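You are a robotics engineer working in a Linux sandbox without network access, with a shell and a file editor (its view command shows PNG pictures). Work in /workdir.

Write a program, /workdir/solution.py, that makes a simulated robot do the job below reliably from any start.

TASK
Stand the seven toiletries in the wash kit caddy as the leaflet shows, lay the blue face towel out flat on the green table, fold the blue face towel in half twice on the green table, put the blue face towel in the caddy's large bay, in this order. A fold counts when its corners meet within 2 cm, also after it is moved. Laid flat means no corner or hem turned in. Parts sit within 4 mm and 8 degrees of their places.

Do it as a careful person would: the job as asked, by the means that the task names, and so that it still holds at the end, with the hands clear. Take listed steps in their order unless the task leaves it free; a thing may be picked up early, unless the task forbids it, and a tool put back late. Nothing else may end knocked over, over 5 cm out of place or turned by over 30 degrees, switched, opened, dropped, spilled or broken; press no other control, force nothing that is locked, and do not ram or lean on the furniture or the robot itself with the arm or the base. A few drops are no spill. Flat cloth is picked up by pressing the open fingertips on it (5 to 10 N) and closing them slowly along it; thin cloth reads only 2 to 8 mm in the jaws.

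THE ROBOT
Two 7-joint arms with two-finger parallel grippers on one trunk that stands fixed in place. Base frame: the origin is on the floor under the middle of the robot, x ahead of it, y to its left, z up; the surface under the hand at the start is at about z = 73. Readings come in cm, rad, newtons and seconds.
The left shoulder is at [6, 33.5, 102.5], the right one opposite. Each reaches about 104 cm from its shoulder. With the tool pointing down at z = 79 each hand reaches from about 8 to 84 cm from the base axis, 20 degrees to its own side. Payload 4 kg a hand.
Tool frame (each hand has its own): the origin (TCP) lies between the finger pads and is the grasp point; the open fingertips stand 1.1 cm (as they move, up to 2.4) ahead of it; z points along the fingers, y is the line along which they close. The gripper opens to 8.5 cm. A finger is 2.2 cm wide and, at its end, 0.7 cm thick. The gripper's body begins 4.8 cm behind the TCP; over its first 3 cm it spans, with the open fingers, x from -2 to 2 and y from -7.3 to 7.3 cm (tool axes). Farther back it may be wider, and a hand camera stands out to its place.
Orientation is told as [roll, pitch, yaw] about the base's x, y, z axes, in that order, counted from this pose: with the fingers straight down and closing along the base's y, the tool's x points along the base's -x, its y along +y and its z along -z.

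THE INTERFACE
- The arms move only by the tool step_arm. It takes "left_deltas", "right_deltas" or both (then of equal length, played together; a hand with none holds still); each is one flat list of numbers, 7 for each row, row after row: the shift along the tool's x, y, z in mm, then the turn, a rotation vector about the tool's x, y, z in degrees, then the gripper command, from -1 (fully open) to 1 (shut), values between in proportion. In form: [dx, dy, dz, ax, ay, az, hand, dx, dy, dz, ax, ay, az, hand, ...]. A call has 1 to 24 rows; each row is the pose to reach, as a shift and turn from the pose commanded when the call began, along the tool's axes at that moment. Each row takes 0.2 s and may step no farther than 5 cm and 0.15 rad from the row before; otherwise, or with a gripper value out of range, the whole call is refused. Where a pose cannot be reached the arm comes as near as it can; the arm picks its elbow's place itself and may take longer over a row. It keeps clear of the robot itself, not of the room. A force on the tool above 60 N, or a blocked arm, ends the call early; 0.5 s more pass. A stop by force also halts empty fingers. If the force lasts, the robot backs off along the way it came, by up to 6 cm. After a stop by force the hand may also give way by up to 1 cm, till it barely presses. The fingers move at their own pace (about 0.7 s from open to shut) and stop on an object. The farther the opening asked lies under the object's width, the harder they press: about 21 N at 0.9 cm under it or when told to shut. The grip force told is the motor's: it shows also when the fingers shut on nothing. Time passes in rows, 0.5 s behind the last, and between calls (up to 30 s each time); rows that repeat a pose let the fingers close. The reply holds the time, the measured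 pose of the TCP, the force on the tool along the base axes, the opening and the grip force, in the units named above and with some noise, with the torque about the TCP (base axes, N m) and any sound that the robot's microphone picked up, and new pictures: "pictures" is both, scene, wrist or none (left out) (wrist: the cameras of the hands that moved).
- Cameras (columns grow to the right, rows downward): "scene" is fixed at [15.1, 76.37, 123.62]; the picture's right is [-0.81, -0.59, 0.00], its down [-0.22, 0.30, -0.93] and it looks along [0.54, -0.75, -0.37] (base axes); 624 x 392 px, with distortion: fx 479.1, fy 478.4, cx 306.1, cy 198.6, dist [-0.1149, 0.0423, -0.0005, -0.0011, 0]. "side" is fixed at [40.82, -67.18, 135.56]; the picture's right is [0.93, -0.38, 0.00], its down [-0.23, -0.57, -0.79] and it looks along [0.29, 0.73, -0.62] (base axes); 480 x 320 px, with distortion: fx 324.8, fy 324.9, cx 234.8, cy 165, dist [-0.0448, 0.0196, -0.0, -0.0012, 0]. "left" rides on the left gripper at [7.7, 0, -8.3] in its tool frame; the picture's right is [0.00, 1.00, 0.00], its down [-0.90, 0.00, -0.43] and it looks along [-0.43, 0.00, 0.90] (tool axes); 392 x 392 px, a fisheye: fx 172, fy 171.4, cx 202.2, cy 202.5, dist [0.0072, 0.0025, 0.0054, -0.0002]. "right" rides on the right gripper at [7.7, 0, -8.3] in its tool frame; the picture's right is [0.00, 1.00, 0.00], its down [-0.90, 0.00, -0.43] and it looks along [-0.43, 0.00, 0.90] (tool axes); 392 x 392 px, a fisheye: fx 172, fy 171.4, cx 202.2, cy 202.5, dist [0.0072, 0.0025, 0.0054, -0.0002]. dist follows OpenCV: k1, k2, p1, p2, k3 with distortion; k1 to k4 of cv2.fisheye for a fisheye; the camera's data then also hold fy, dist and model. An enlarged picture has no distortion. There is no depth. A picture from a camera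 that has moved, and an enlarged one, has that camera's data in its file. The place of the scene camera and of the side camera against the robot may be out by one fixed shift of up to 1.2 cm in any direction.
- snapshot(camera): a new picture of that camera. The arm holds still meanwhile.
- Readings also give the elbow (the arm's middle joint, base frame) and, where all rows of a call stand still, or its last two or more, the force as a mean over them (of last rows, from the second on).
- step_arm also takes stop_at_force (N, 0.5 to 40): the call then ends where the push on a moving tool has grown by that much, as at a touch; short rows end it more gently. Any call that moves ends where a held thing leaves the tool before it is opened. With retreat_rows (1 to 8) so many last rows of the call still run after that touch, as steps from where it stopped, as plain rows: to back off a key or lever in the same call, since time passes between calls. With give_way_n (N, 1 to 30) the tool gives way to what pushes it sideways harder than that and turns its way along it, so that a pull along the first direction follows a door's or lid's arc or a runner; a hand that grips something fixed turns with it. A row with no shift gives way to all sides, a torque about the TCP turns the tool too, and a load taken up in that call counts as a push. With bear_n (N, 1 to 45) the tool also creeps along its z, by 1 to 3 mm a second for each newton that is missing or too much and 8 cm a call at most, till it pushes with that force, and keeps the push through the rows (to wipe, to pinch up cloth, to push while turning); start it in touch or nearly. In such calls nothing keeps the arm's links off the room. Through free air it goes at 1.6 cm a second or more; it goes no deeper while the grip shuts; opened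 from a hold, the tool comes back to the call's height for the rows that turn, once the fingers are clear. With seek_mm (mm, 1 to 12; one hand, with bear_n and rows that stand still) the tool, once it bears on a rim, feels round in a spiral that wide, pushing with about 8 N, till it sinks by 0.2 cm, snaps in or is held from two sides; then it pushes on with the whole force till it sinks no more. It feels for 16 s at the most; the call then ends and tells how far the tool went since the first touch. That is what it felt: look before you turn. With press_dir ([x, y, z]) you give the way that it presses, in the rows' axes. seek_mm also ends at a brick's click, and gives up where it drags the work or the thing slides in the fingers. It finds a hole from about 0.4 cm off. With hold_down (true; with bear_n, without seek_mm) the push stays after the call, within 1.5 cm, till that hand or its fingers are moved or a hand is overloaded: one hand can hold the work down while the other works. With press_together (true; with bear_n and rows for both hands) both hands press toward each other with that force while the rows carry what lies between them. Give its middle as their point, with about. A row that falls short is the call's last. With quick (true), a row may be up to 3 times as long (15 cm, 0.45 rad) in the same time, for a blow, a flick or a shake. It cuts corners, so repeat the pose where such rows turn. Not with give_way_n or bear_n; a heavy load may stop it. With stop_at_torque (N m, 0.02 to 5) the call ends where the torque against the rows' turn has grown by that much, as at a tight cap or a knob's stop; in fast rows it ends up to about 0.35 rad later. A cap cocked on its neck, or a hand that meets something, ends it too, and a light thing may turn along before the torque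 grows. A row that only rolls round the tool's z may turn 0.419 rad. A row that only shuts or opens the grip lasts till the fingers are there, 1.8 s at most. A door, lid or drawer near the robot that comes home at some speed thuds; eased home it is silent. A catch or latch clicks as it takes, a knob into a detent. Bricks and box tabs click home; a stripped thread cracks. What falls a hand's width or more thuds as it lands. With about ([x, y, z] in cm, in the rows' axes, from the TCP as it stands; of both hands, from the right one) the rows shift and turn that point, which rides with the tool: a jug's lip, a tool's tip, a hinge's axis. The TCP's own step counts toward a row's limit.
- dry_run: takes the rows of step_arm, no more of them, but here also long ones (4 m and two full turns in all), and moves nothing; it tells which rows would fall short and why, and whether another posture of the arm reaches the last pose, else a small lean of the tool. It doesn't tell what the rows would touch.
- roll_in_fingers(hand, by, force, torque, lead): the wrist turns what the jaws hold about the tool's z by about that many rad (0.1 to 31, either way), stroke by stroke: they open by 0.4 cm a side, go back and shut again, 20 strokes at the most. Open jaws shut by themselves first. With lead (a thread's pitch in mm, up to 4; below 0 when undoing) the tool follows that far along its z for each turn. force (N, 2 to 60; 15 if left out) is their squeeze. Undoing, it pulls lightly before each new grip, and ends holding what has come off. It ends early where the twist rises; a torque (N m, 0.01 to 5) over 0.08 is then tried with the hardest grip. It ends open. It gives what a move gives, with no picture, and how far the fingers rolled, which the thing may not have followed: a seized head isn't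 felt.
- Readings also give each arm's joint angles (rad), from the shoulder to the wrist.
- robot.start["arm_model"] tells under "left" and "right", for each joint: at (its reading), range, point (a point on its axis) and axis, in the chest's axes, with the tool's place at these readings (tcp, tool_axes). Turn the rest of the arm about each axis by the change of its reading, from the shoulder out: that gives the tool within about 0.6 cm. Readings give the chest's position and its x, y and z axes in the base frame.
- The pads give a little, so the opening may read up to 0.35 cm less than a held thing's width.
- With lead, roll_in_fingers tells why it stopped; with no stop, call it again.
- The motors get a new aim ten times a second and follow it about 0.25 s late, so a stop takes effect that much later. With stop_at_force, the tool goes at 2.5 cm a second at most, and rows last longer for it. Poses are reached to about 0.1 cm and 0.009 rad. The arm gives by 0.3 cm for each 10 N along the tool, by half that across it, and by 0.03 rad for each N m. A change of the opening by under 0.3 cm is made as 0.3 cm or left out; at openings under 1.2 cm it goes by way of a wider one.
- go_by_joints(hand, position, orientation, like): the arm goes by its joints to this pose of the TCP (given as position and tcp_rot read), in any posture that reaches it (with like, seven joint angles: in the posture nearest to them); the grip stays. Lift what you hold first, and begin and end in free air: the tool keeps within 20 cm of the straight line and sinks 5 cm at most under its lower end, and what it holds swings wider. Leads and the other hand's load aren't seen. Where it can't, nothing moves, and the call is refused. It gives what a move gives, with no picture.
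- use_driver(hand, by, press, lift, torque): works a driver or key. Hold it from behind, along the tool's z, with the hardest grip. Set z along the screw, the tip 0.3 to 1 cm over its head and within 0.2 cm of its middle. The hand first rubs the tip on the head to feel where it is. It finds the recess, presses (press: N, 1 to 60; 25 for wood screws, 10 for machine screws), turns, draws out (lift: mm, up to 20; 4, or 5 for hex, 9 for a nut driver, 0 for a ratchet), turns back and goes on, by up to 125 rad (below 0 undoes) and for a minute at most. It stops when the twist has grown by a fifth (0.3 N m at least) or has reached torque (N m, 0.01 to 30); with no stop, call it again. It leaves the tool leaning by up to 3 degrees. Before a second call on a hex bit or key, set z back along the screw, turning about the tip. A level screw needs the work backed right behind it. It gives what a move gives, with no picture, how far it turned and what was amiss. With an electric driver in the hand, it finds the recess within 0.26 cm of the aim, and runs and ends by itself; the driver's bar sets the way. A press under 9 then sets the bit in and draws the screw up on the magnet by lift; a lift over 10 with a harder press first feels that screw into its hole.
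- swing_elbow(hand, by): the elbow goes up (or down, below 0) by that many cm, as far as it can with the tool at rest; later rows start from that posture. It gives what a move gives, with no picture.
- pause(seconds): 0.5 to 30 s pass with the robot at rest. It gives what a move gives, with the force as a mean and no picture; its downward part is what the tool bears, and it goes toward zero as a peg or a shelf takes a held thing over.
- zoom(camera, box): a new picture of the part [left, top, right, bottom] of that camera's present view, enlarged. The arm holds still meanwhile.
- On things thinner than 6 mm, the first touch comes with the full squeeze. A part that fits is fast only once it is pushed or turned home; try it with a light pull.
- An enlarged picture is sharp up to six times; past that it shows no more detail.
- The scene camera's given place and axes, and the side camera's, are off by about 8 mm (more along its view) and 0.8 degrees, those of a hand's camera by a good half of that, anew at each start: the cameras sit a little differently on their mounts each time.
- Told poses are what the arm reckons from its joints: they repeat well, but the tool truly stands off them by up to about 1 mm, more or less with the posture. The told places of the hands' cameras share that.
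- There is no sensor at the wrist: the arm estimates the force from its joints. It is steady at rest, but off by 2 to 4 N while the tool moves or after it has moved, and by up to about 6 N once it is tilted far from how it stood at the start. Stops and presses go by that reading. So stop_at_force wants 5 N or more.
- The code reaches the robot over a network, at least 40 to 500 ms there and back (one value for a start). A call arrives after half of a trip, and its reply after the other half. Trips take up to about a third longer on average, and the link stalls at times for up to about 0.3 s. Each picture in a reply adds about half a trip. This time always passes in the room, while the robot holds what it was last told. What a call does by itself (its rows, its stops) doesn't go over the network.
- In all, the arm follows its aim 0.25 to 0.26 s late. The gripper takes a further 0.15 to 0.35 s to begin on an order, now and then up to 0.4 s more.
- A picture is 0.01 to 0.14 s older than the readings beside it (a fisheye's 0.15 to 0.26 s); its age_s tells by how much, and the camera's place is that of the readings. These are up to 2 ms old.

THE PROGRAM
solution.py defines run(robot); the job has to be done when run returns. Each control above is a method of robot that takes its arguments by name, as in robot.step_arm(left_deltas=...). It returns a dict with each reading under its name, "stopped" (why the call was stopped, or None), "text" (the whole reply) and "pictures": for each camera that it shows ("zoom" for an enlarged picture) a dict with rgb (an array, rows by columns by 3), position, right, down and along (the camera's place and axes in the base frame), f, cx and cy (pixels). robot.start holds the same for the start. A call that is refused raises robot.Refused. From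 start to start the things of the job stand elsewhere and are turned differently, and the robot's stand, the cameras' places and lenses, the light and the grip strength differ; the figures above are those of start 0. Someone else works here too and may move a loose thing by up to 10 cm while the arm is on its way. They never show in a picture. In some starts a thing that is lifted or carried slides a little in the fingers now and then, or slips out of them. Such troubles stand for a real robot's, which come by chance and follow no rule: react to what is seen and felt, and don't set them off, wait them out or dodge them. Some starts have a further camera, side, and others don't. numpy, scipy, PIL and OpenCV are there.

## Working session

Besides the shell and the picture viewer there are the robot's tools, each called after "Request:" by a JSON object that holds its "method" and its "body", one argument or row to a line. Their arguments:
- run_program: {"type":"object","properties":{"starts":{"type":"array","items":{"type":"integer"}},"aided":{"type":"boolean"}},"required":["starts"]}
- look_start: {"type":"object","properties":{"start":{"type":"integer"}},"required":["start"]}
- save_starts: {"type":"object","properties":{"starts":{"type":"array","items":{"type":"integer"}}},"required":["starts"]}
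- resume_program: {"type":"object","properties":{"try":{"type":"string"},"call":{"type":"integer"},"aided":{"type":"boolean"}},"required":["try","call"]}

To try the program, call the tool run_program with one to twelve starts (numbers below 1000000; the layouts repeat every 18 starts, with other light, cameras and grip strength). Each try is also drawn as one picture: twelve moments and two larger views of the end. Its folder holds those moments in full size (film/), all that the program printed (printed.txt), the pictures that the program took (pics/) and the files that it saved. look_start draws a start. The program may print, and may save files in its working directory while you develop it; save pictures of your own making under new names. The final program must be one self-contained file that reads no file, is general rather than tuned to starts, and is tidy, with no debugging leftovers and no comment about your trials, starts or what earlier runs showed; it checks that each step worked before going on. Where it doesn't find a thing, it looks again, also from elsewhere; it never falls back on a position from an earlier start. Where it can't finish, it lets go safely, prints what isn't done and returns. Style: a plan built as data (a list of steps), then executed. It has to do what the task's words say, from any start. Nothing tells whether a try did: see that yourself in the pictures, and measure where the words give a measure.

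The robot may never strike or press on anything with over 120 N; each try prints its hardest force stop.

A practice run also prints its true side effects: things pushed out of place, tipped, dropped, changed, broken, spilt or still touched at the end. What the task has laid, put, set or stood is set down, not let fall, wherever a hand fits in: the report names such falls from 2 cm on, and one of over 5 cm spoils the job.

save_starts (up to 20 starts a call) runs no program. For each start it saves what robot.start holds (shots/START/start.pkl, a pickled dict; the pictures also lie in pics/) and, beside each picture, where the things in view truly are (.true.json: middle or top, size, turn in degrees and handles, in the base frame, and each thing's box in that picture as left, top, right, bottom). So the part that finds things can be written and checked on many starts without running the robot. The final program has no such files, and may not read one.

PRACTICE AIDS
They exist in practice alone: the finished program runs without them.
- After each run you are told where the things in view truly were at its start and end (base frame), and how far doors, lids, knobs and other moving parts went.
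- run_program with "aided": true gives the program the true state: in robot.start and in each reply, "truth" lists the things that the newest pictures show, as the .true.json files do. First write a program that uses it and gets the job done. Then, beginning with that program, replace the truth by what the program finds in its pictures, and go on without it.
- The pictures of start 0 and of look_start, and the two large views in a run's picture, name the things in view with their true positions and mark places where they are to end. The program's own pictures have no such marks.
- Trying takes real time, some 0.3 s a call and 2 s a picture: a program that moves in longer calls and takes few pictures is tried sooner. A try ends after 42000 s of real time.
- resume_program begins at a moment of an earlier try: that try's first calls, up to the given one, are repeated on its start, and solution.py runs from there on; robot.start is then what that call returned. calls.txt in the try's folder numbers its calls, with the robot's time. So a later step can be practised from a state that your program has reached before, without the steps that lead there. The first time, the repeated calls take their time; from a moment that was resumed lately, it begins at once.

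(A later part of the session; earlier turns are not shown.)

Request:
{"method": "run_program", "body": {
  "starts": [396,397,398,399,400,401,402,403,404,405,406,407]
}}

```text
start 396: the program ran to its end; ended at 767 s after 438 calls; force stops 0; side effects: none; picture: runs/032_start396/film.png
truly, at the start (base frame, cm): wash kit caddy middle [68.3, -17.0, 74.2], turned -90.0 degrees; shampoo bottle middle [42.0, -16.0, 77.4], turned -10.0 degrees; cologne bottle middle [73.1, -32.0, 77.4], turned 170.0 degrees; mouthwash bottle middle [41.9, -29.4, 76.9], turned -152.0 degrees; lotion bottle middle [61.0, -31.9, 77.0], turned 88.0 degrees; soap box middle [48.8, -13.9, 76.6], turned -121.0 degrees; toothpaste box middle [50.9, -31.6, 78.2], turned -32.0 degrees; talc box middle [51.5, 11.9, 76.8], turned 148.0 degrees; blue face towel middle [67.7, 12.7, 74.7], its own corners [[66.6, 15.3, 73.3], [58.6, 10.3, 76.1], [74.8, 0.6, 73.3], [75.7, 25.5, 73.6]], 44% lying open; green table top [74.7, 32.0, 73.0], turned -90.0 degrees; caddy's large bay top [73.1, -17.0, 73.4], turned -90.0 degrees; price block middle [46.2, 30.0, 75.0], turned -90.0 degrees; green plug middle [45.2, -42.1, 73.6], turned 0.0 degrees; orange plug middle [49.6, -42.2, 73.5], turned 0.0 degrees; red plug middle [54.2, -42.2, 73.5], turned 0.0 degrees; green lead middle [45.2, -55.4, 73.3]
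truly, at the end (base frame, cm): wash kit caddy middle [68.3, -17.0, 74.2], turned -90.0 degrees; shampoo bottle middle [61.5, -10.4, 77.8], turned 21.0 degrees; cologne bottle middle [61.4, -15.0, 77.8], turned 172.0 degrees; mouthwash bottle middle [61.3, -19.3, 77.3], turned 180.0 degrees; lotion bottle middle [61.5, -23.9, 77.4], turned 90.0 degrees; soap box middle [56.1, -11.4, 77.0], turned -90.0 degrees; toothpaste box middle [56.2, -17.7, 78.6], turned -90.0 degrees; talc box middle [56.1, -23.1, 77.2], turned -90.0 degrees; blue face towel middle [72.8, -17.5, 74.7], its own corners [[79.2, -25.4, 74.3], [79.4, -24.7, 74.0], [79.4, -23.9, 73.7], [79.1, -24.0, 75.9]], 26% lying open; green table top [74.7, 32.0, 73.0], turned -90.0 degrees; caddy's large bay top [73.1, -17.0, 73.4], turned -90.0 degrees; red plug middle [54.2, -42.2, 73.5], turned 0.0 degrees; orange plug middle [49.6, -42.2, 73.5], turned 0.0 degrees; blue plug middle [58.7, -53.6, 73.6], turned 0.0 degrees; wash kit leaflet middle [94.3, -13.4, 86.3], turned -92.0 degrees; green plug middle [45.2, -42.1, 73.6], turned 0.0 degrees
lay the towel out flat: the check failed
all steps are done

start 397: the program ran to its end; ended at 641 s after 435 calls; force stops 0; side effects: none; picture: runs/032_start397/film.png
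truly, at the start (base frame, cm): wash kit caddy middle [58.5, -25.0, 74.2], turned -88.0 degrees; shampoo bottle middle [43.1, -8.9, 77.4], turned 22.0 degrees; cologne bottle middle [40.9, -37.6, 77.4], turned -180.0 degrees; mouthwash bottle middle [32.7, -29.9, 76.9], turned 74.0 degrees; lotion bottle middle [62.6, -39.0, 77.0], turned -101.0 degrees; soap box middle [36.2, -21.7, 76.6], turned 105.0 degrees; toothpaste box middle [39.1, -33.3, 78.2], turned 0.0 degrees; talc box middle [36.3, -10.1, 76.8], turned 173.0 degrees; blue face towel middle [56.9, 11.9, 74.8], its own corners [[56.1, 13.5, 73.3], [47.5, 7.4, 75.3], [64.4, 0.3, 73.3], [64.8, 24.4, 73.5]], 41% lying open; green table top [64.7, 27.0, 73.0], turned -90.0 degrees; caddy's large bay top [63.3, -24.8, 73.4], turned -88.0 degrees; red plug middle [44.2, -47.2, 73.5], turned 0.0 degrees; price block middle [36.2, 25.0, 75.0], turned -90.0 degrees; orange plug middle [39.6, -47.2, 73.5], turned 0.0 degrees; green plug middle [35.2, -47.1, 73.6], turned 0.0 degrees; blue plug middle [48.7, -58.6, 73.6], turned 0.0 degrees
truly, at the end (base frame, cm): wash kit caddy middle [58.5, -25.0, 74.2], turned -88.0 degrees; shampoo bottle middle [51.3, -18.6, 77.8], turned 63.0 degrees; cologne bottle middle [51.5, -23.1, 77.8], turned 177.0 degrees; mouthwash bottle middle [51.7, -27.6, 77.3], turned 63.0 degrees; lotion bottle middle [51.9, -32.0, 77.4], turned -105.0 degrees; soap box middle [46.2, -19.7, 77.0], turned 92.0 degrees; toothpaste box middle [46.3, -26.0, 78.6], turned 92.0 degrees; talc box middle [46.6, -31.4, 77.2], turned -88.0 degrees; blue face towel middle [63.5, -25.2, 74.7], its own corners [[69.4, -33.2, 74.6], [69.5, -33.2, 74.0], [69.6, -32.2, 73.7], [69.6, -32.0, 75.8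]], 26% lying open; green table top [64.7, 27.0, 73.0], turned -90.0 degrees; caddy's large bay top [63.3, -24.8, 73.4], turned -88.0 degrees; red plug middle [44.2, -47.2, 73.5], turned 0.0 degrees; blue plug middle [48.7, -58.6, 73.6], turned 0.0 degrees; orange plug middle [39.6, -47.2, 73.5], turned 0.0 degrees; red lead middle [44.2, -60.4, 73.3]; green plug middle [35.2, -47.1, 73.6], turned 0.0 degrees
lay the towel out flat: the check failed
all steps are done

start 398: the program ran to its end; ended at 658 s after 398 calls; force stops 0; side effects: none; picture: runs/032_start398/film.png
truly, at the start (base frame, cm): wash kit caddy middle [57.4, -16.0, 74.2], turned -89.0 degrees; shampoo bottle middle [40.8, -1.1, 77.4], turned 1.0 degrees; cologne bottle middle [39.0, -16.7, 77.4], turned 36.0 degrees; mouthwash bottle middle [64.3, -30.3, 76.9], turned -156.0 degrees; lotion bottle middle [37.6, -29.9, 77.0], turned -138.0 degrees; soap box middle [37.1, -9.7, 76.6], turned -42.0 degrees; toothpaste box middle [41.5, 5.9, 78.2], turned -48.0 degrees; talc box middle [37.5, -23.3, 76.8], turned 70.0 degrees; blue face towel middle [53.6, 15.2, 74.7], its own corners [[52.5, 16.9, 73.3], [43.3, 11.5, 75.1], [60.1, 2.4, 73.3], [63.2, 27.4, 73.5]], 44% lying open; green table top [64.7, 32.0, 73.0], turned -90.0 degrees; caddy's large bay top [62.2, -15.9, 73.4], turned -89.0 degrees; price block middle [36.2, 30.0, 75.0], turned -90.0 degrees; red plug middle [44.2, -42.2, 73.5], turned 0.0 degrees; orange plug middle [39.6, -42.2, 73.5], turned 0.0 degrees; green plug middle [35.2, -42.1, 73.6], turned 0.0 degrees; wash kit leaflet middle [84.8, -13.8, 86.3], turned -89.0 degrees
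truly, at the end (base frame, cm): wash kit caddy middle [57.4, -16.0, 74.2], turned -89.0 degrees; shampoo bottle middle [50.4, -9.5, 77.8], turned 4.0 degrees; cologne bottle middle [50.4, -14.0, 77.8], turned 16.0 degrees; mouthwash bottle middle [50.6, -18.5, 77.3], turned -153.0 degrees; lotion bottle middle [50.5, -23.0, 77.4], turned -135.0 degrees; soap box middle [45.2, -10.6, 77.0], turned 91.0 degrees; toothpaste box middle [45.2, -16.7, 78.6], turned -89.0 degrees; talc box middle [45.4, -22.2, 77.2], turned 91.0 degrees; blue face towel middle [62.7, -15.9, 74.9], its own corners [[68.3, -24.1, 73.8], [68.8, -23.3, 73.8], [68.9, -22.2, 73.7], [68.8, -22.8, 75.8]], 26% lying open; green table top [64.7, 32.0, 73.0], turned -90.0 degrees; caddy's large bay top [62.2, -15.9, 73.4], turned -89.0 degrees; red plug middle [44.2, -42.2, 73.5], turned 0.0 degrees; orange plug middle [39.6, -42.2, 73.5], turned 0.0 degrees; wash kit leaflet middle [84.8, -13.8, 86.3], turned -89.0 degrees; blue plug middle [48.7, -53.5, 73.6], turned 0.0 degrees; yellow t-shirt middle [51.9, 53.0, 75.2], its own corners (two of the hem, then the upper outer ends) [[46.8, 50.7, 73.3], [52.3, 53.6, 73.2], [55.1, 46.8, 73.1], [47.5, 64.5, 73.1]], the middle of its top edge [56.4, 56.5, 73.2], 22% lying open
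all steps are done

start 399: the program ran to its end; ended at 598 s after 393 calls; force stops 0; side effects: none; picture: runs/032_start399/film.png
truly, at the start (base frame, cm): wash kit caddy middle [58.4, -29.1, 74.2], turned -93.0 degrees; shampoo bottle middle [68.4, -43.4, 77.4], turned -44.0 degrees; cologne bottle middle [44.8, -13.1, 77.4], turned 26.0 degrees; mouthwash bottle middle [38.1, -22.8, 76.9], turned -10.0 degrees; lotion bottle middle [32.4, -44.2, 77.0], turned -16.0 degrees; soap box middle [33.1, -13.0, 76.6], turned 93.0 degrees; toothpaste box middle [34.6, -36.3, 78.2], turned -118.0 degrees; talc box middle [40.7, 2.2, 76.8], turned -25.0 degrees; blue face towel middle [59.9, 7.0, 74.7], its own corners [[59.0, 8.7, 73.3], [49.3, 3.5, 74.7], [66.5, -6.6, 73.3], [70.2, 18.6, 73.5]], 46% lying open; green table top [64.7, 22.0, 73.0], turned -90.0 degrees; caddy's large bay top [63.2, -29.4, 73.4], turned -93.0 degrees; red plug middle [44.2, -52.2, 73.5], turned 0.0 degrees; price block middle [36.2, 20.0, 75.0], turned -90.0 degrees; orange plug middle [39.6, -52.2, 73.5], turned 0.0 degrees; green plug middle [35.2, -52.1, 73.6], turned 0.0 degrees; blue plug middle [48.7, -63.6, 73.6], turned 0.0 degrees
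truly, at the end (base frame, cm): wash kit caddy middle [58.4, -29.1, 74.2], turned -93.0 degrees; shampoo bottle middle [51.9, -22.1, 77.8], turned -45.0 degrees; cologne bottle middle [51.7, -26.5, 77.8], turned 24.0 degrees; mouthwash bottle middle [51.4, -31.0, 77.3], turned -12.0 degrees; lotion bottle middle [51.2, -35.5, 77.4], turned -18.0 degrees; soap box middle [46.7, -22.8, 77.0], turned 87.0 degrees; toothpaste box middle [46.4, -28.9, 78.6], turned -93.0 degrees; talc box middle [46.0, -34.4, 77.2], turned 87.0 degrees; blue face towel middle [63.3, -29.2, 74.8], its own corners [[68.6, -37.8, 74.3], [68.8, -37.0, 74.0], [69.0, -36.2, 73.7], [68.9, -36.5, 76.0]], 26% lying open; green table top [64.7, 22.0, 73.0], turned -90.0 degrees; caddy's large bay top [63.2, -29.4, 73.4], turned -93.0 degrees; red plug middle [44.2, -52.2, 73.5], turned 0.0 degrees; orange plug middle [39.6, -52.2, 73.5], turned 0.0 degrees; blue plug middle [48.7, -63.6, 73.6], turned 0.0 degrees; green plug middle [35.2, -52.1, 73.6], turned 0.0 degrees; red lead middle [44.2, -65.4, 73.3]
all steps are done

start 400: the program ran to its end; ended at 753 s after 458 calls; force stops 0; side effects: none; picture: runs/032_start400/film.png
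truly, at the start (base frame, cm): wash kit caddy middle [63.4, -25.8, 74.2], turned -93.0 degrees; shampoo bottle middle [44.3, -26.0, 77.4], turned 79.0 degrees; cologne bottle middle [38.0, -29.1, 77.4], turned -10.0 degrees; mouthwash bottle middle [73.7, -42.8, 76.9], turned 171.0 degrees; lotion bottle middle [50.5, -39.9, 77.0], turned -23.0 degrees; soap box middle [41.3, -14.3, 76.6], turned -92.0 degrees; toothpaste box middle [41.9, -38.9, 78.2], turned -3.0 degrees; talc box middle [46.0, 1.6, 76.8], turned -122.0 degrees; blue face towel middle [59.4, 6.2, 74.7], its own corners [[58.2, 8.5, 73.3], [49.3, 1.5, 76.8], [62.3, -6.4, 73.3], [70.0, 17.3, 73.5]], 43% lying open; green table top [69.7, 22.0, 73.0], turned -90.0 degrees; caddy's large bay top [68.2, -26.1, 73.4], turned -93.0 degrees; price block middle [41.2, 20.0, 75.0], turned -90.0 degrees; orange plug middle [44.6, -52.2, 73.5], turned 0.0 degrees; red plug middle [49.2, -52.2, 73.5], turned 0.0 degrees; green plug middle [40.2, -52.1, 73.6], turned 0.0 degrees
truly, at the end (base frame, cm): wash kit caddy middle [63.5, -25.8, 74.2], turned -93.0 degrees; shampoo bottle middle [57.0, -18.9, 77.8], turned 100.0 degrees; cologne bottle middle [56.7, -23.4, 77.8], turned -12.0 degrees; mouthwash bottle middle [56.4, -27.8, 77.3], turned 170.0 degrees; lotion bottle middle [56.2, -32.3, 77.4], turned -56.0 degrees; soap box middle [51.7, -19.6, 77.0], turned -93.0 degrees; toothpaste box middle [51.4, -25.9, 78.6], turned 86.0 degrees; talc box middle [51.0, -31.1, 77.2], turned -93.0 degrees; blue face towel middle [68.4, -26.3, 74.8], its own corners [[74.1, -34.4, 74.7], [74.2, -34.3, 74.1], [74.3, -33.7, 73.7], [73.9, -32.9, 75.8]], 26% lying open; green table top [69.7, 22.0, 73.0], turned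 -90.0 degrees; caddy's large bay top [68.2, -26.1, 73.4], turned -93.0 degrees; red plug middle [49.2, -52.2, 73.5], turned 0.0 degrees; orange plug middle [44.6, -52.2, 73.5], turned 0.0 degrees; blue plug middle [53.7, -63.6, 73.6], turned 0.0 degrees; green plug middle [40.2, -52.1, 73.6], turned 0.0 degrees; red lead middle [49.2, -65.4, 73.3]
stand the soap box in the caddy: the soap box slipped out of the fingers
lay the towel out flat: the check failed
all steps are done

start 401: the program ran to its end; ended at 646 s after 401 calls; force stops 0; side effects: none; picture: runs/032_start401/film.png
truly, at the start (base frame, cm): wash kit caddy middle [58.3, -27.0, 74.2], turned -90.0 degrees; shampoo bottle middle [36.6, -33.6, 77.4], turned -1.0 degrees; cologne bottle middle [44.3, -41.9, 77.4], turned 39.0 degrees; mouthwash bottle middle [67.0, -42.8, 76.9], turned 49.0 degrees; lotion bottle middle [37.2, -41.5, 77.0], turned -69.0 degrees; soap box middle [35.0, -5.3, 76.6], turned 148.0 degrees; toothpaste box middle [36.0, -16.1, 78.2], turned -170.0 degrees; talc box middle [50.7, -42.9, 76.8], turned 161.0 degrees; blue face towel middle [52.0, 4.5, 74.8], its own corners [[51.5, 6.2, 73.3], [43.2, 0.3, 75.7], [60.4, -6.6, 73.3], [57.8, 18.4, 73.5]], 43% lying open; green table top [64.7, 22.0, 73.0], turned -90.0 degrees; caddy's large bay top [63.1, -27.0, 73.4], turned -90.0 degrees; red plug middle [44.2, -52.2, 73.5], turned 0.0 degrees; orange plug middle [39.6, -52.2, 73.5], turned 0.0 degrees; green plug middle [35.2, -52.1, 73.6], turned 0.0 degrees; price block middle [36.2, 20.0, 75.0], turned -90.0 degrees; blue plug middle [48.7, -63.6, 73.6], turned 0.0 degrees
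truly, at the end (base frame, cm): wash kit caddy middle [58.3, -27.0, 74.2], turned -90.0 degrees; shampoo bottle middle [51.3, -20.5, 77.8], turned 8.0 degrees; cologne bottle middle [51.3, -24.9, 77.8], turned -4.0 degrees; mouthwash bottle middle [51.4, -29.4, 77.3], turned 51.0 degrees; lotion bottle middle [51.4, -33.8, 77.4], turned -66.0 degrees; soap box middle [46.1, -21.4, 77.0], turned -90.0 degrees; toothpaste box middle [46.1, -27.6, 78.6], turned -90.0 degrees; talc box middle [46.1, -33.0, 77.2], turned -90.0 degrees; blue face towel middle [63.3, -27.1, 74.8], its own corners [[69.4, -35.0, 74.7], [69.6, -34.8, 74.1], [69.6, -34.0, 73.7], [69.4, -33.5, 75.9]], 25% lying open; green table top [64.7, 22.0, 73.0], turned -90.0 degrees; caddy's large bay top [63.1, -27.0, 73.4], turned -90.0 degrees; red plug middle [44.2, -52.2, 73.5], turned 0.0 degrees; orange plug middle [39.6, -52.2, 73.5], turned 0.0 degrees; blue plug middle [48.7, -63.6, 73.6], turned 0.0 degrees; wash kit leaflet middle [84.8, -23.7, 86.3], turned -89.0 degrees; green plug middle [35.2, -52.1, 73.6], turned 0.0 degrees
all steps are done

start 402: the program ran to its end; ended at 618 s after 416 calls; force stops 0; side effects: none; picture: runs/032_start402/film.png
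truly, at the start (base frame, cm): wash kit caddy middle [63.3, -32.0, 74.2], turned -90.0 degrees; shampoo bottle middle [44.3, -32.8, 77.4], turned -42.0 degrees; cologne bottle middle [39.4, -41.2, 77.4], turned 7.0 degrees; mouthwash bottle middle [71.7, -45.9, 76.9], turned 12.0 degrees; lotion bottle middle [45.2, -43.7, 77.0], turned -156.0 degrees; soap box middle [45.2, -11.3, 76.6], turned 144.0 degrees; toothpaste box middle [43.0, -17.0, 78.2], turned -163.0 degrees; talc box middle [43.0, -21.8, 76.8], turned 161.0 degrees; blue face towel middle [61.6, 0.7, 74.6], its own corners [[60.7, 2.2, 73.3], [52.3, -3.8, 75.3], [69.8, -10.9, 73.3], [69.3, 14.8, 73.5]], 45% lying open; green table top [69.7, 17.0, 73.0], turned -90.0 degrees; caddy's large bay top [68.1, -32.0, 73.4], turned -90.0 degrees; red plug middle [49.2, -57.2, 73.5], turned 0.0 degrees; orange plug middle [44.6, -57.2, 73.5], turned 0.0 degrees; price block middle [41.2, 15.0, 75.0], turned -90.0 degrees; green plug middle [40.2, -57.1, 73.6], turned 0.0 degrees; blue plug middle [53.7, -68.6, 73.6], turned 0.0 degrees
truly, at the end (base frame, cm): wash kit caddy middle [63.3, -32.0, 74.2], turned -90.0 degrees; shampoo bottle middle [56.4, -25.4, 77.8], turned -40.0 degrees; cologne bottle middle [56.4, -29.9, 77.8], turned -21.0 degrees; mouthwash bottle middle [56.4, -34.4, 77.3], turned 14.0 degrees; lotion bottle middle [56.3, -38.8, 77.4], turned -147.0 degrees; soap box middle [51.1, -26.5, 77.0], turned -89.0 degrees; toothpaste box middle [51.1, -32.7, 78.6], turned -90.0 degrees; talc box middle [51.2, -38.1, 77.2], turned -90.0 degrees; blue face towel middle [68.5, -31.5, 74.8], its own corners [[73.8, -39.6, 74.7], [73.3, -39.6, 74.0], [74.1, -38.9, 73.7], [73.9, -38.3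, 75.6]], 26% lying open; green table top [69.7, 17.0, 73.0], turned -90.0 degrees; caddy's large bay top [68.1, -32.0, 73.4], turned -90.0 degrees; red plug middle [49.2, -57.2, 73.5], turned 0.0 degrees; orange plug middle [44.6, -57.2, 73.5], turned 0.0 degrees; blue plug middle [53.7, -68.6, 73.6], turned 0.0 degrees; wash kit leaflet middle [89.5, -28.8, 86.3], turned -92.0 degrees; green plug middle [40.2, -57.1, 73.6], turned 0.0 degrees
all steps are done

start 403: the program ran to its end; ended at 641 s after 423 calls; force stops 0; side effects: none; picture: runs/032_start403/film.png
truly, at the start (base frame, cm): wash kit caddy middle [53.3, -22.0, 74.2], turned -90.0 degrees; shampoo bottle middle [49.2, -36.3, 77.4], turned -49.0 degrees; cologne bottle middle [32.7, -12.3, 77.4], turned 33.0 degrees; mouthwash bottle middle [27.9, -31.3, 76.9], turned 169.0 degrees; lotion bottle middle [35.6, -37.4, 77.0], turned -63.0 degrees; soap box middle [34.1, -29.9, 76.6], turned -82.0 degrees; toothpaste box middle [33.5, -18.9, 78.2], turned 113.0 degrees; talc box middle [33.1, 7.1, 76.8], turned 122.0 degrees; blue face towel middle [45.9, 9.2, 74.7], its own corners [[44.8, 10.5, 73.4], [36.7, 3.6, 75.1], [54.8, -1.8, 73.3], [52.9, 23.4, 73.5]], 44% lying open; green table top [59.7, 27.0, 73.0], turned -90.0 degrees; caddy's large bay top [58.1, -22.0, 73.4], turned -90.0 degrees; wash kit leaflet middle [80.5, -19.0, 86.3], turned -89.0 degrees; red plug middle [39.2, -47.2, 73.5], turned 0.0 degrees; price block middle [31.2, 25.0, 75.0], turned -90.0 degrees; orange plug middle [34.6, -47.2, 73.5], turned 0.0 degrees; green plug middle [30.2, -47.1, 73.6], turned 0.0 degrees
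truly, at the end (base frame, cm): wash kit caddy middle [53.3, -22.0, 74.2], turned -90.0 degrees; shampoo bottle middle [46.4, -15.4, 77.8], turned -47.0 degrees; cologne bottle middle [46.5, -19.9, 77.8], turned 57.0 degrees; mouthwash bottle middle [46.5, -24.3, 77.3], turned 79.0 degrees; lotion bottle middle [46.4, -28.8, 77.4], turned -61.0 degrees; soap box middle [41.1, -16.4, 77.0], turned 90.0 degrees; toothpaste box middle [41.2, -22.6, 78.6], turned 90.0 degrees; talc box middle [41.2, -28.0, 77.2], turned 90.0 degrees; blue face towel middle [58.2, -22.3, 74.7], its own corners [[64.4, -29.7, 74.8], [64.8, -29.8, 74.1], [64.8, -29.2, 73.7], [64.5, -28.4, 75.9]], 26% lying open; green table top [59.7, 27.0, 73.0], turned -90.0 degrees; caddy's large bay top [58.1, -22.0, 73.4], turned -90.0 degrees; red plug middle [39.2, -47.2, 73.5], turned 0.0 degrees; yellow t-shirt middle [46.9, 48.0, 75.2], its own corners (two of the hem, then the upper outer ends) [[41.8, 45.7, 73.3], [47.3, 48.6, 73.2], [50.1, 41.8, 73.1], [42.5, 59.5, 73.1]], the middle of its top edge [51.4, 51.5, 73.2], 22% lying open; blue plug middle [43.7, -58.5, 73.6], turned 0.0 degrees; wash kit leaflet middle [80.5, -19.0, 86.3], turned -89.0 degrees; green plug middle [30.2, -47.1, 73.6], turned 0.0 degrees
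lay the towel out flat: the check failed
all steps are done

start 404: the program ran to its end; ended at 753 s after 406 calls; force stops 0; side effects: none; picture: runs/032_start404/film.png
truly, at the start (base frame, cm): wash kit caddy middle [59.0, -26.5, 74.2], turned -93.0 degrees; shampoo bottle middle [33.8, -31.2, 77.4], turned -143.0 degrees; cologne bottle middle [43.6, -41.6, 77.4], turned -38.0 degrees; mouthwash bottle middle [39.4, -19.7, 76.9], turned 1.0 degrees; lotion bottle middle [50.6, -42.6, 77.0], turned 1.0 degrees; soap box middle [38.1, -9.8, 76.6], turned 73.0 degrees; toothpaste box middle [33.8, -24.3, 78.2], turned -179.0 degrees; talc box middle [40.1, -35.9, 76.8], turned 21.0 degrees; blue face towel middle [50.4, 1.6, 74.7], its own corners [[49.8, 4.4, 73.4], [40.3, -5.2, 75.8], [52.6, -10.2, 73.3], [60.4, 12.4, 73.3]], 41% lying open; green table top [64.7, 22.0, 73.0], turned -90.0 degrees; caddy's large bay top [63.8, -26.7, 73.4], turned -93.0 degrees; price block middle [36.2, 20.0, 75.0], turned -90.0 degrees; red plug middle [44.2, -52.2, 73.5], turned 0.0 degrees; orange plug middle [39.6, -52.2, 73.5], turned 0.0 degrees; yellow t-shirt middle [51.9, 43.0, 75.2], its own corners (two of the hem, then the upper outer ends) [[46.9, 40.7, 73.3], [52.3, 43.6, 73.2], [55.1, 36.8, 73.1], [47.5, 54.5, 73.1]], the middle of its top edge [56.4, 46.5, 73.2], 22% lying open; green plug middle [35.2, -52.1, 73.6], turned 0.0 degrees
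truly, at the end (base frame, cm): wash kit caddy middle [59.0, -26.5, 74.2], turned -93.0 degrees; shampoo bottle middle [52.5, -19.6, 77.8], turned -144.0 degrees; cologne bottle middle [52.1, -24.0, 77.8], turned -77.0 degrees; mouthwash bottle middle [52.0, -28.4, 77.3], turned -1.0 degrees; lotion bottle middle [51.8, -32.9, 77.4], turned 0.0 degrees; soap box middle [47.2, -20.2, 77.0], turned 87.0 degrees; toothpaste box middle [46.8, -26.5, 78.6], turned -93.0 degrees; talc box middle [46.5, -31.8, 77.2], turned 87.0 degrees; blue face towel middle [63.7, -26.7, 74.8], its own corners [[69.1, -34.9, 74.7], [69.2, -35.0, 74.0], [69.4, -34.2, 73.7], [69.0, -33.5, 75.6]], 26% lying open; green table top [64.7, 22.0, 73.0], turned -90.0 degrees; caddy's large bay top [63.8, -26.7, 73.4], turned -93.0 degrees; red plug middle [44.2, -52.2, 73.5], turned 0.0 degrees; orange plug middle [39.6, -52.2, 73.5], turned 0.0 degrees; blue plug middle [48.7, -63.6, 73.6], turned 0.0 degrees; green plug middle [35.2, -52.1, 73.6], turned 0.0 degrees; yellow t-shirt middle [51.9, 43.0, 75.2], its own corners (two of the hem, then the upper outer ends) [[46.9, 40.7, 73.3], [52.3, 43.6, 73.2], [55.1, 36.8, 73.1], [47.5, 54.5, 73.1]], the middle of its top edge [56.4, 46.5, 73.2], 22% lying open
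all steps are done

start 405: the program ran to its end; ended at 625 s after 420 calls; force stops 0; side effects: none; picture: runs/032_start405/film.png
truly, at the start (base frame, cm): wash kit caddy middle [59.0, -15.4, 74.2], turned -87.0 degrees; shampoo bottle middle [37.7, -7.4, 77.4], turned 155.0 degrees; cologne bottle middle [42.7, -34.1, 77.4], turned 90.0 degrees; mouthwash bottle middle [72.5, -31.2, 76.9], turned -121.0 degrees; lotion bottle middle [30.2, -11.2, 77.0], turned -123.0 degrees; soap box middle [37.9, 8.8, 76.6], turned -172.0 degrees; toothpaste box middle [38.2, -15.6, 78.2], turned -158.0 degrees; talc box middle [36.6, -25.3, 76.8], turned 96.0 degrees; blue face towel middle [57.4, 18.4, 74.9], its own corners [[56.3, 20.0, 73.3], [48.0, 13.5, 74.6], [66.3, 7.0, 73.3], [65.1, 30.9, 73.4]], 40% lying open; green table top [64.7, 32.0, 73.0], turned -90.0 degrees; caddy's large bay top [63.8, -15.2, 73.4], turned -87.0 degrees; price block middle [36.2, 30.0, 75.0], turned -90.0 degrees; red plug middle [44.2, -42.2, 73.5], turned 0.0 degrees; orange plug middle [39.6, -42.2, 73.5], turned 0.0 degrees; green plug middle [35.2, -42.1, 73.6], turned 0.0 degrees; yellow t-shirt middle [51.9, 53.0, 75.2], its own corners (two of the hem, then the upper outer ends) [[46.9, 50.7, 73.3], [52.3, 53.6, 73.2], [55.1, 46.8, 73.1], [47.5, 64.5, 73.1]], the middle of its top edge [56.4, 56.5, 73.2], 22% lying open
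truly, at the end (base frame, cm): wash kit caddy middle [59.0, -15.4, 74.2], turned -87.0 degrees; shampoo bottle middle [51.6, -9.2, 77.8], turned 168.0 degrees; cologne bottle middle [51.9, -13.8, 77.8], turned 87.0 degrees; mouthwash bottle middle [52.2, -18.2, 77.3], turned -123.0 degrees; lotion bottle middle [52.5, -22.5, 77.4], turned -126.0 degrees; soap box middle [46.5, -10.6, 77.0], turned -87.0 degrees; toothpaste box middle [46.8, -16.6, 78.6], turned -87.0 degrees; talc box middle [47.2, -22.1, 77.2], turned 93.0 degrees; blue face towel middle [64.2, -15.0, 74.7], its own corners [[70.6, -22.5, 74.6], [71.0, -21.9, 74.2], [71.0, -21.6, 73.7], [70.5, -20.9, 76.1]], 27% lying open; green table top [64.7, 32.0, 73.0], turned -90.0 degrees; caddy's large bay top [63.8, -15.2, 73.4], turned -87.0 degrees; red plug middle [44.2, -42.2, 73.5], turned 0.0 degrees; orange plug middle [39.6, -42.2, 73.5], turned 0.0 degrees; yellow t-shirt middle [51.9, 53.0, 75.2], its own corners (two of the hem, then the upper outer ends) [[46.9, 50.7, 73.3], [52.3, 53.6, 73.2], [55.1, 46.8, 73.1], [47.5, 64.5, 73.1]], the middle of its top edge [56.4, 56.5, 73.2], 22% lying open; blue plug middle [48.7, -53.6, 73.6], turned 0.0 degrees; wash kit leaflet middle [87.1, -6.6, 86.3], turned -89.0 degrees
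lay the towel out flat: the check failed
all steps are done

start 406: the program ran to its end; ended at 618 s after 421 calls; force stops 0; side effects: none; picture: runs/032_start406/film.png
truly, at the start (base frame, cm): wash kit caddy middle [53.5, -16.2, 74.2], turned -91.0 degrees; shampoo bottle middle [55.6, -30.0, 77.4], turned 26.0 degrees; cologne bottle middle [40.2, -31.0, 77.4], turned 104.0 degrees; mouthwash bottle middle [32.1, -28.6, 76.9], turned -29.0 degrees; lotion bottle middle [61.9, -32.8, 77.0], turned -137.0 degrees; soap box middle [33.7, -3.9, 76.6], turned -170.0 degrees; toothpaste box middle [34.2, -14.1, 78.2], turned 72.0 degrees; talc box middle [49.3, -31.2, 76.8], turned -128.0 degrees; blue face towel middle [46.7, 16.0, 74.8], its own corners [[46.6, 18.9, 73.3], [35.7, 9.8, 75.3], [48.3, 3.9, 73.3], [57.1, 25.3, 73.3]], 41% lying open; green table top [59.7, 32.0, 73.0], turned -90.0 degrees; caddy's large bay top [58.3, -16.3, 73.4], turned -91.0 degrees; red plug middle [39.2, -42.2, 73.5], turned 0.0 degrees; price block middle [31.2, 30.0, 75.0], turned -90.0 degrees; orange plug middle [34.6, -42.2, 73.5], turned 0.0 degrees; wash kit leaflet middle [80.1, -13.9, 86.3], turned -88.0 degrees; green plug middle [30.2, -42.1, 73.6], turned 0.0 degrees
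truly, at the end (base frame, cm): wash kit caddy middle [53.5, -16.2, 74.2], turned -90.0 degrees; shampoo bottle middle [46.7, -9.5, 77.8], turned -62.0 degrees; cologne bottle middle [46.6, -14.1, 77.8], turned 61.0 degrees; mouthwash bottle middle [46.7, -18.6, 77.3], turned -27.0 degrees; lotion bottle middle [46.6, -22.9, 77.4], turned -136.0 degrees; soap box middle [41.5, -10.6, 77.0], turned -90.0 degrees; toothpaste box middle [41.5, -16.6, 78.6], turned 90.0 degrees; talc box middle [41.3, -22.0, 77.2], turned -90.0 degrees; blue face towel middle [58.3, -15.8, 74.9], its own corners [[64.1, -24.0, 74.7], [63.6, -23.7, 74.2], [63.8, -23.3, 73.7], [64.3, -22.6, 75.7]], 26% lying open; green table top [59.7, 32.0, 73.0], turned -90.0 degrees; caddy's large bay top [58.3, -16.3, 73.4], turned -90.0 degrees; red plug middle [39.2, -42.2, 73.5], turned 0.0 degrees; yellow t-shirt middle [46.9, 53.0, 75.2], its own corners (two of the hem, then the upper outer ends) [[41.9, 50.7, 73.3], [47.3, 53.6, 73.2], [50.1, 46.8, 73.1], [42.5, 64.5, 73.1]], the middle of its top edge [51.4, 56.5, 73.2], 22% lying open; orange plug middle [34.6, -42.2, 73.5], turned 0.0 degrees; blue plug middle [43.7, -53.6, 73.6], turned 0.0 degrees; wash kit leaflet middle [80.1, -13.9, 86.3], turned -88.0 degrees
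lay the towel out flat: the check failed
all steps are done

start 407: the program ran to its end; ended at 622 s after 414 calls; force stops 0; side effects: none; picture: runs/032_start407/film.png
truly, at the start (base frame, cm): wash kit caddy middle [61.2, -27.8, 74.2], turned -91.0 degrees; shampoo bottle middle [41.6, -20.9, 77.4], turned -126.0 degrees; cologne bottle middle [43.1, -37.7, 77.4], turned 136.0 degrees; mouthwash bottle middle [46.6, -43.7, 76.9], turned 43.0 degrees; lotion bottle middle [64.1, -43.2, 77.0], turned -110.0 degrees; soap box middle [47.3, -13.2, 76.6], turned 159.0 degrees; toothpaste box middle [40.8, 7.6, 78.2], turned -100.0 degrees; talc box middle [40.9, -5.8, 76.8], turned 71.0 degrees; blue face towel middle [63.6, 0.5, 74.8], its own corners [[62.7, 2.5, 73.3], [53.7, -3.5, 75.1], [70.8, -11.8, 73.3], [72.8, 12.2, 73.3]], 41% lying open; green table top [69.7, 22.0, 73.0], turned -90.0 degrees; caddy's large bay top [66.0, -27.9, 73.4], turned -91.0 degrees; price block middle [41.2, 20.0, 75.0], turned -90.0 degrees; red plug middle [49.2, -52.2, 73.5], turned 0.0 degrees; orange plug middle [44.6, -52.2, 73.5], turned 0.0 degrees; green plug middle [40.2, -52.1, 73.6], turned 0.0 degrees
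truly, at the end (base frame, cm): wash kit caddy middle [61.2, -27.8, 74.2], turned -91.0 degrees; shampoo bottle middle [54.5, -21.0, 77.8], turned -126.0 degrees; cologne bottle middle [54.4, -25.5, 77.8], turned 136.0 degrees; mouthwash bottle middle [54.3, -29.9, 77.3], turned 44.0 degrees; lotion bottle middle [54.2, -34.4, 77.4], turned -109.0 degrees; soap box middle [49.3, -21.8, 77.0], turned -91.0 degrees; toothpaste box middle [49.0, -28.1, 78.6], turned -92.0 degrees; talc box middle [48.9, -33.5, 77.2], turned 89.0 degrees; blue face towel middle [66.3, -27.8, 74.7], its own corners [[72.2, -35.9, 74.7], [72.2, -35.5, 74.2], [72.2, -35.0, 73.7], [72.2, -34.5, 75.8]], 26% lying open; green table top [69.7, 22.0, 73.0], turned -90.0 degrees; caddy's large bay top [66.0, -27.9, 73.4], turned -91.0 degrees; red plug middle [49.2, -52.2, 73.5], turned 0.0 degrees; orange plug middle [44.6, -52.2, 73.5], turned 0.0 degrees; blue plug middle [53.7, -63.6, 73.6], turned 0.0 degrees; green plug middle [40.2, -52.1, 73.6], turned 0.0 degrees; red lead middle [49.2, -65.4, 73.3]
lay the towel out flat: the check failed
all steps are done
```

```bash
cd /workdir && ls && ls dev | head -100 && cmp solution.py dev/final_032.py && echo same && cat dev/stages.py && cat dev/m022.py
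```

```text
__pycache__
dev
pics
runs
shots
solution.py
start0
a.png
c026.pkl
cv.py
dbg.py
e1.py
e10.py
e11.py
e12.py
e13.py
e14.py
e15.py
e16.py
e17.py
e2.py
e3.py
e4.py
e5.py
e6.py
e7.py
e8.py
e9.py
err007.pkl
final.sh
final_022.py
final_023.py
final_030.py
final_032.py
lay027.pkl
lg.sh
lib0.py
lint.py
m0.png
m022.py
m023.py
m025.py
m030.py
m1.png
mk.sh
mm.py
mont.py
off.py
old_p3_v14.txt
old_p3_v17.txt
old_p4_v14.txt
old_p4_v15.txt
old_p4_v16.txt
old_p4_v17.txt
old_p4_v23.txt
old_p5_v15.txt
old_p5_v16.txt
old_p5_v23.txt
p1_core.py
p2_edges.py
p3_things.py
p4_toiletries.py
p5_towel.py
p6_plan.py
pk.py
pv.py
rp.py
rs.sh
st2.py
st3.py
stages.py
summ.py
t1.py
t10.py
t11.py
t12.py
t13.py
t14.py
t15.py
t16.py
t17.py
t18.py
t19.py
t2.py
t20.py
t21.py
t22.py
t23.py
t24.py
t25.py
t26.py
t27.py
t28.py
t29.py
t3.py
t30.py
t31.py
t32.py
t33.py
t34.py
t35.py
t36.py
t37.py
t38.py
t39.py
t4.py
t40.py
same
# top-down warps of the towel stages of an unaided run: stages.py run -> dev/a.png
import sys,glob,json,numpy as np,cv2
def load(f):
    j=json.load(open(f[:-3]+'json')); j['f_']=f; return j
def warp(j,mid,z,half,n):
    im=cv2.imread(j['f_']); A=np.array([j['right'],j['down'],j['along']]).T
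    t=np.linspace(half,-half,n); X,Y=np.meshgrid(mid[0]+t,mid[1]+t,indexing='ij')
    L=(np.dstack([X,Y,0*X+z])-j['position'])@A
    return cv2.remap(cv2.GaussianBlur(im,(0,0),0.8),np.float32(L[...,0]/L[...,2]*j['f']+j['cx']),np.float32(L[...,1]/L[...,2]*j['f']+j['cy']),cv2.INTER_LINEAR)
rows=[]
for r in sorted(glob.glob('runs/'+sys.argv[1]+'_*')):
    J=[load(f) for f in sorted(glob.glob(r+'/pics/*_zoom.png'),key=lambda f:int(f.split('/')[-1].split('_')[0]))]
    pairs=[(a,b) for a,b in zip(J,J[1:]) if abs(a['position'][2]-104)<2 and abs(b['position'][2]-104)<2 and abs(a['position'][1]-b['position'][1]-34)<3]
    T=[]
    for (a,b),half,z in zip(pairs[-3:],(18,17,11),(73.3,74,75)):
        mid=(np.array(a['position'])+b['position'])[:2]/2-[2,0]; T.append(warp(b,mid,z,half,160))
    T.append(warp(J[-1],J[-1]['position'][:2],75.2,11,160)); row=np.hstack(T)
    cv2.putText(row,r.split('start')[1]+f' ({len(pairs)})',(2,12),0,0.45,(0,255,255),1); rows.append(row)
if len(rows)%2: rows.append(0*rows[0])
cv2.imwrite('dev/a.png',np.vstack([np.hstack(rows[i:i+2]) for i in range(0,len(rows),2)]))
import numpy as np, itertools
S=np.array([(-6.9,6.6),(-6.9,2.1),(-6.9,-2.4),(-6.9,-6.8),(-12.1,5.6),(-12.1,-0.6),(-12.1,-6.0)])
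D={
300:((70.7,-20.6,-95),[(64.5,-13.5),(64.0,-17.8),(63.7,-22.4),(63.2,-26.7),(59.2,-14.0),(58.6,-20.2),(58.1,-25.5)],(85,-95,85),[[81.4,-29.0,73.7],[81.0,-28.2,73.7],[81.4,-27.2,73.7],[81.5,-28.4,75.3]]),
301:((58.3,-17,-90),[(51.4,-10.4),(51.3,-14.9),(51.4,-19.4),(51.4,-23.9),(46.1,-11.4),(46.2,-17.7),(46.1,-23.0)],(-90,-90,90),[[68.9,-24.7,74.8],[68.6,-24.9,74.0],[68.7,-24.1,73.7],[68.1,-23.4,76.0]]),
302:((62.3,-31.4,-84),[(54.8,-25.7),(55.3,-30.1),(55.7,-34.6),(56.2,-38.8),(49.6,-27.1),(50.3,-33.3),(50.9,-38.7)],(96,-84,-84),[[73.8,-38.4,74.5],[73.3,-38.2,74.0],[73.6,-37.4,73.7],[73.5,-37.2,75.7]]),
303:((63.6,-19.8,-90),[(56.7,-13.2),(56.7,-17.7),(56.7,-22.2),(56.8,-26.8),(51.4,-14.2),(51.4,-20.5),(51.6,-25.8)],(-90,90,90),[[74.5,-27.8,74.5],[74.4,-27.1,74.1],[74.3,-26.5,73.7],[74.3,-26.5,75.9]]),
304:((63.7,-26,-89),[(56.7,-19.4),(56.8,-24.0),(56.8,-28.4),(56.8,-32.8),(51.5,-20.5),(51.7,-26.8),(51.6,-32.2)],(91,90,91),[[74.0,-34.8,74.0],[73.6,-33.9,73.8],[74.0,-32.9,73.7],[74.0,-33.7,75.8]]),
305:((63.8,-21.5,-90),[(56.9,-15.0),(57.0,-19.5),(56.9,-24.0),(57.0,-28.3),(51.6,-16.1),(51.7,-22.3),(51.8,-27.6)],(-89,-90,-89),[[74.7,-29.3,74.8],[74.4,-29.1,74.2],[74.1,-29.3,73.7],[74.2,-28.5,75.8]]),
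306:((68.3,-17,-90),[(61.4,-10.4),(61.4,-14.8),(61.4,-19.4),(61.4,-23.8),(56.2,-11.5),(56.2,-17.6),(56.2,-22.9)],(-90,-90,-90),[[80.1,-23.8,74.7],[79.9,-23.7,74.0],[79.8,-22.9,73.7],[80.1,-22.7,75.9]]),
307:((58.5,-25,-88),[(51.4,-18.6),(51.5,-23.1),(51.7,-27.6),(51.9,-32.0),(46.2,-19.8),(46.5,-26.0),(46.6,-31.4)],(92,92,-88),[[69.5,-32.5,74.5],[69.1,-31.9,74.1],[69.3,-31.2,73.7],[69.1,-31.2,75.9]]),
308:((57.4,-16,-89),[(50.5,-9.4),(50.5,-14.0),(50.6,-18.5),(50.6,-22.9),(45.2,-10.6),(45.3,-16.8),(45.4,-22.2)],(91,-89,91),[[68.9,-23.8,74.6],[68.8,-23.8,74.0],[69.0,-23.0,73.7],[69.0,-22.5,76.0]]),
309:((58.5,-29.1,-93),[(51.9,-22.1),(51.6,-26.6),(51.4,-31.1),(51.2,-35.4),(46.7,-22.7),(46.3,-29.0),(45.9,-34.3)],(87,-94,87),[[68.2,-38.5,74.3],[68.2,-37.7,74.0],[68.1,-36.7,73.7],[68.5,-37.3,75.8]]),
310:((63.5,-25.8,-93),[(56.9,-18.9),(56.8,-23.3),(56.3,-27.9),(56.2,-32.3),(51.7,-19.5),(51.3,-25.8),(51.0,-31.3)],(-93,87,-93),[[73.9,-34.5,74.5],[74.0,-34.0,74.1],[74.0,-33.3,73.7],[73.7,-33.3,75.6]]),
311:((58.3,-27,-90),[(51.4,-20.4),(51.4,-24.8),(51.4,-29.5),(51.4,-33.8),(46.2,-21.4),(46.3,-27.5),(46.1,-33.0)],(-90,-90,-90),[[69.4,-34.5,74.7],[68.6,-35.1,74.0],[69.1,-34.3,73.7],[69.3,-33.9,76.0]]),
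}
def report(D):
  for s,(c,p,y,k) in D.items():
    a=np.radians(c[2]+90); R=np.array([[np.cos(a),-np.sin(a)],[np.sin(a),np.cos(a)]])
    e=np.linalg.norm((np.array(p)-c[:2])@R-S,axis=1).max(); k=np.array(k)
    H=np.linalg.norm(k[:,None,:2]-k[None,:,:2],axis=2); T=np.linalg.norm(k[:,None]-k[None],axis=2)
    print(s,f'socket {e:.2f} yaw',max(abs((v-c[2]+90)%180-90) for v in y),f'corners plan {H.max():.2f}  3D {T.max():.2f}  3D 03,12,01,32',np.round([T[0,3],T[1,2],T[0,1],T[3,2]],1),' rel c2 y: c1,c0,c3',np.round(((k[[1,0,3],:2]-k[2,:2])@R).T,1).tolist())
if __name__=='__main__': report(D)
```

```bash
cd /workdir && python3 dev/stages.py 032; ls -la dev/a.png
```

```text
-rw-r--r-- 1 agent agent 1190758 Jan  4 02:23 dev/a.png
```

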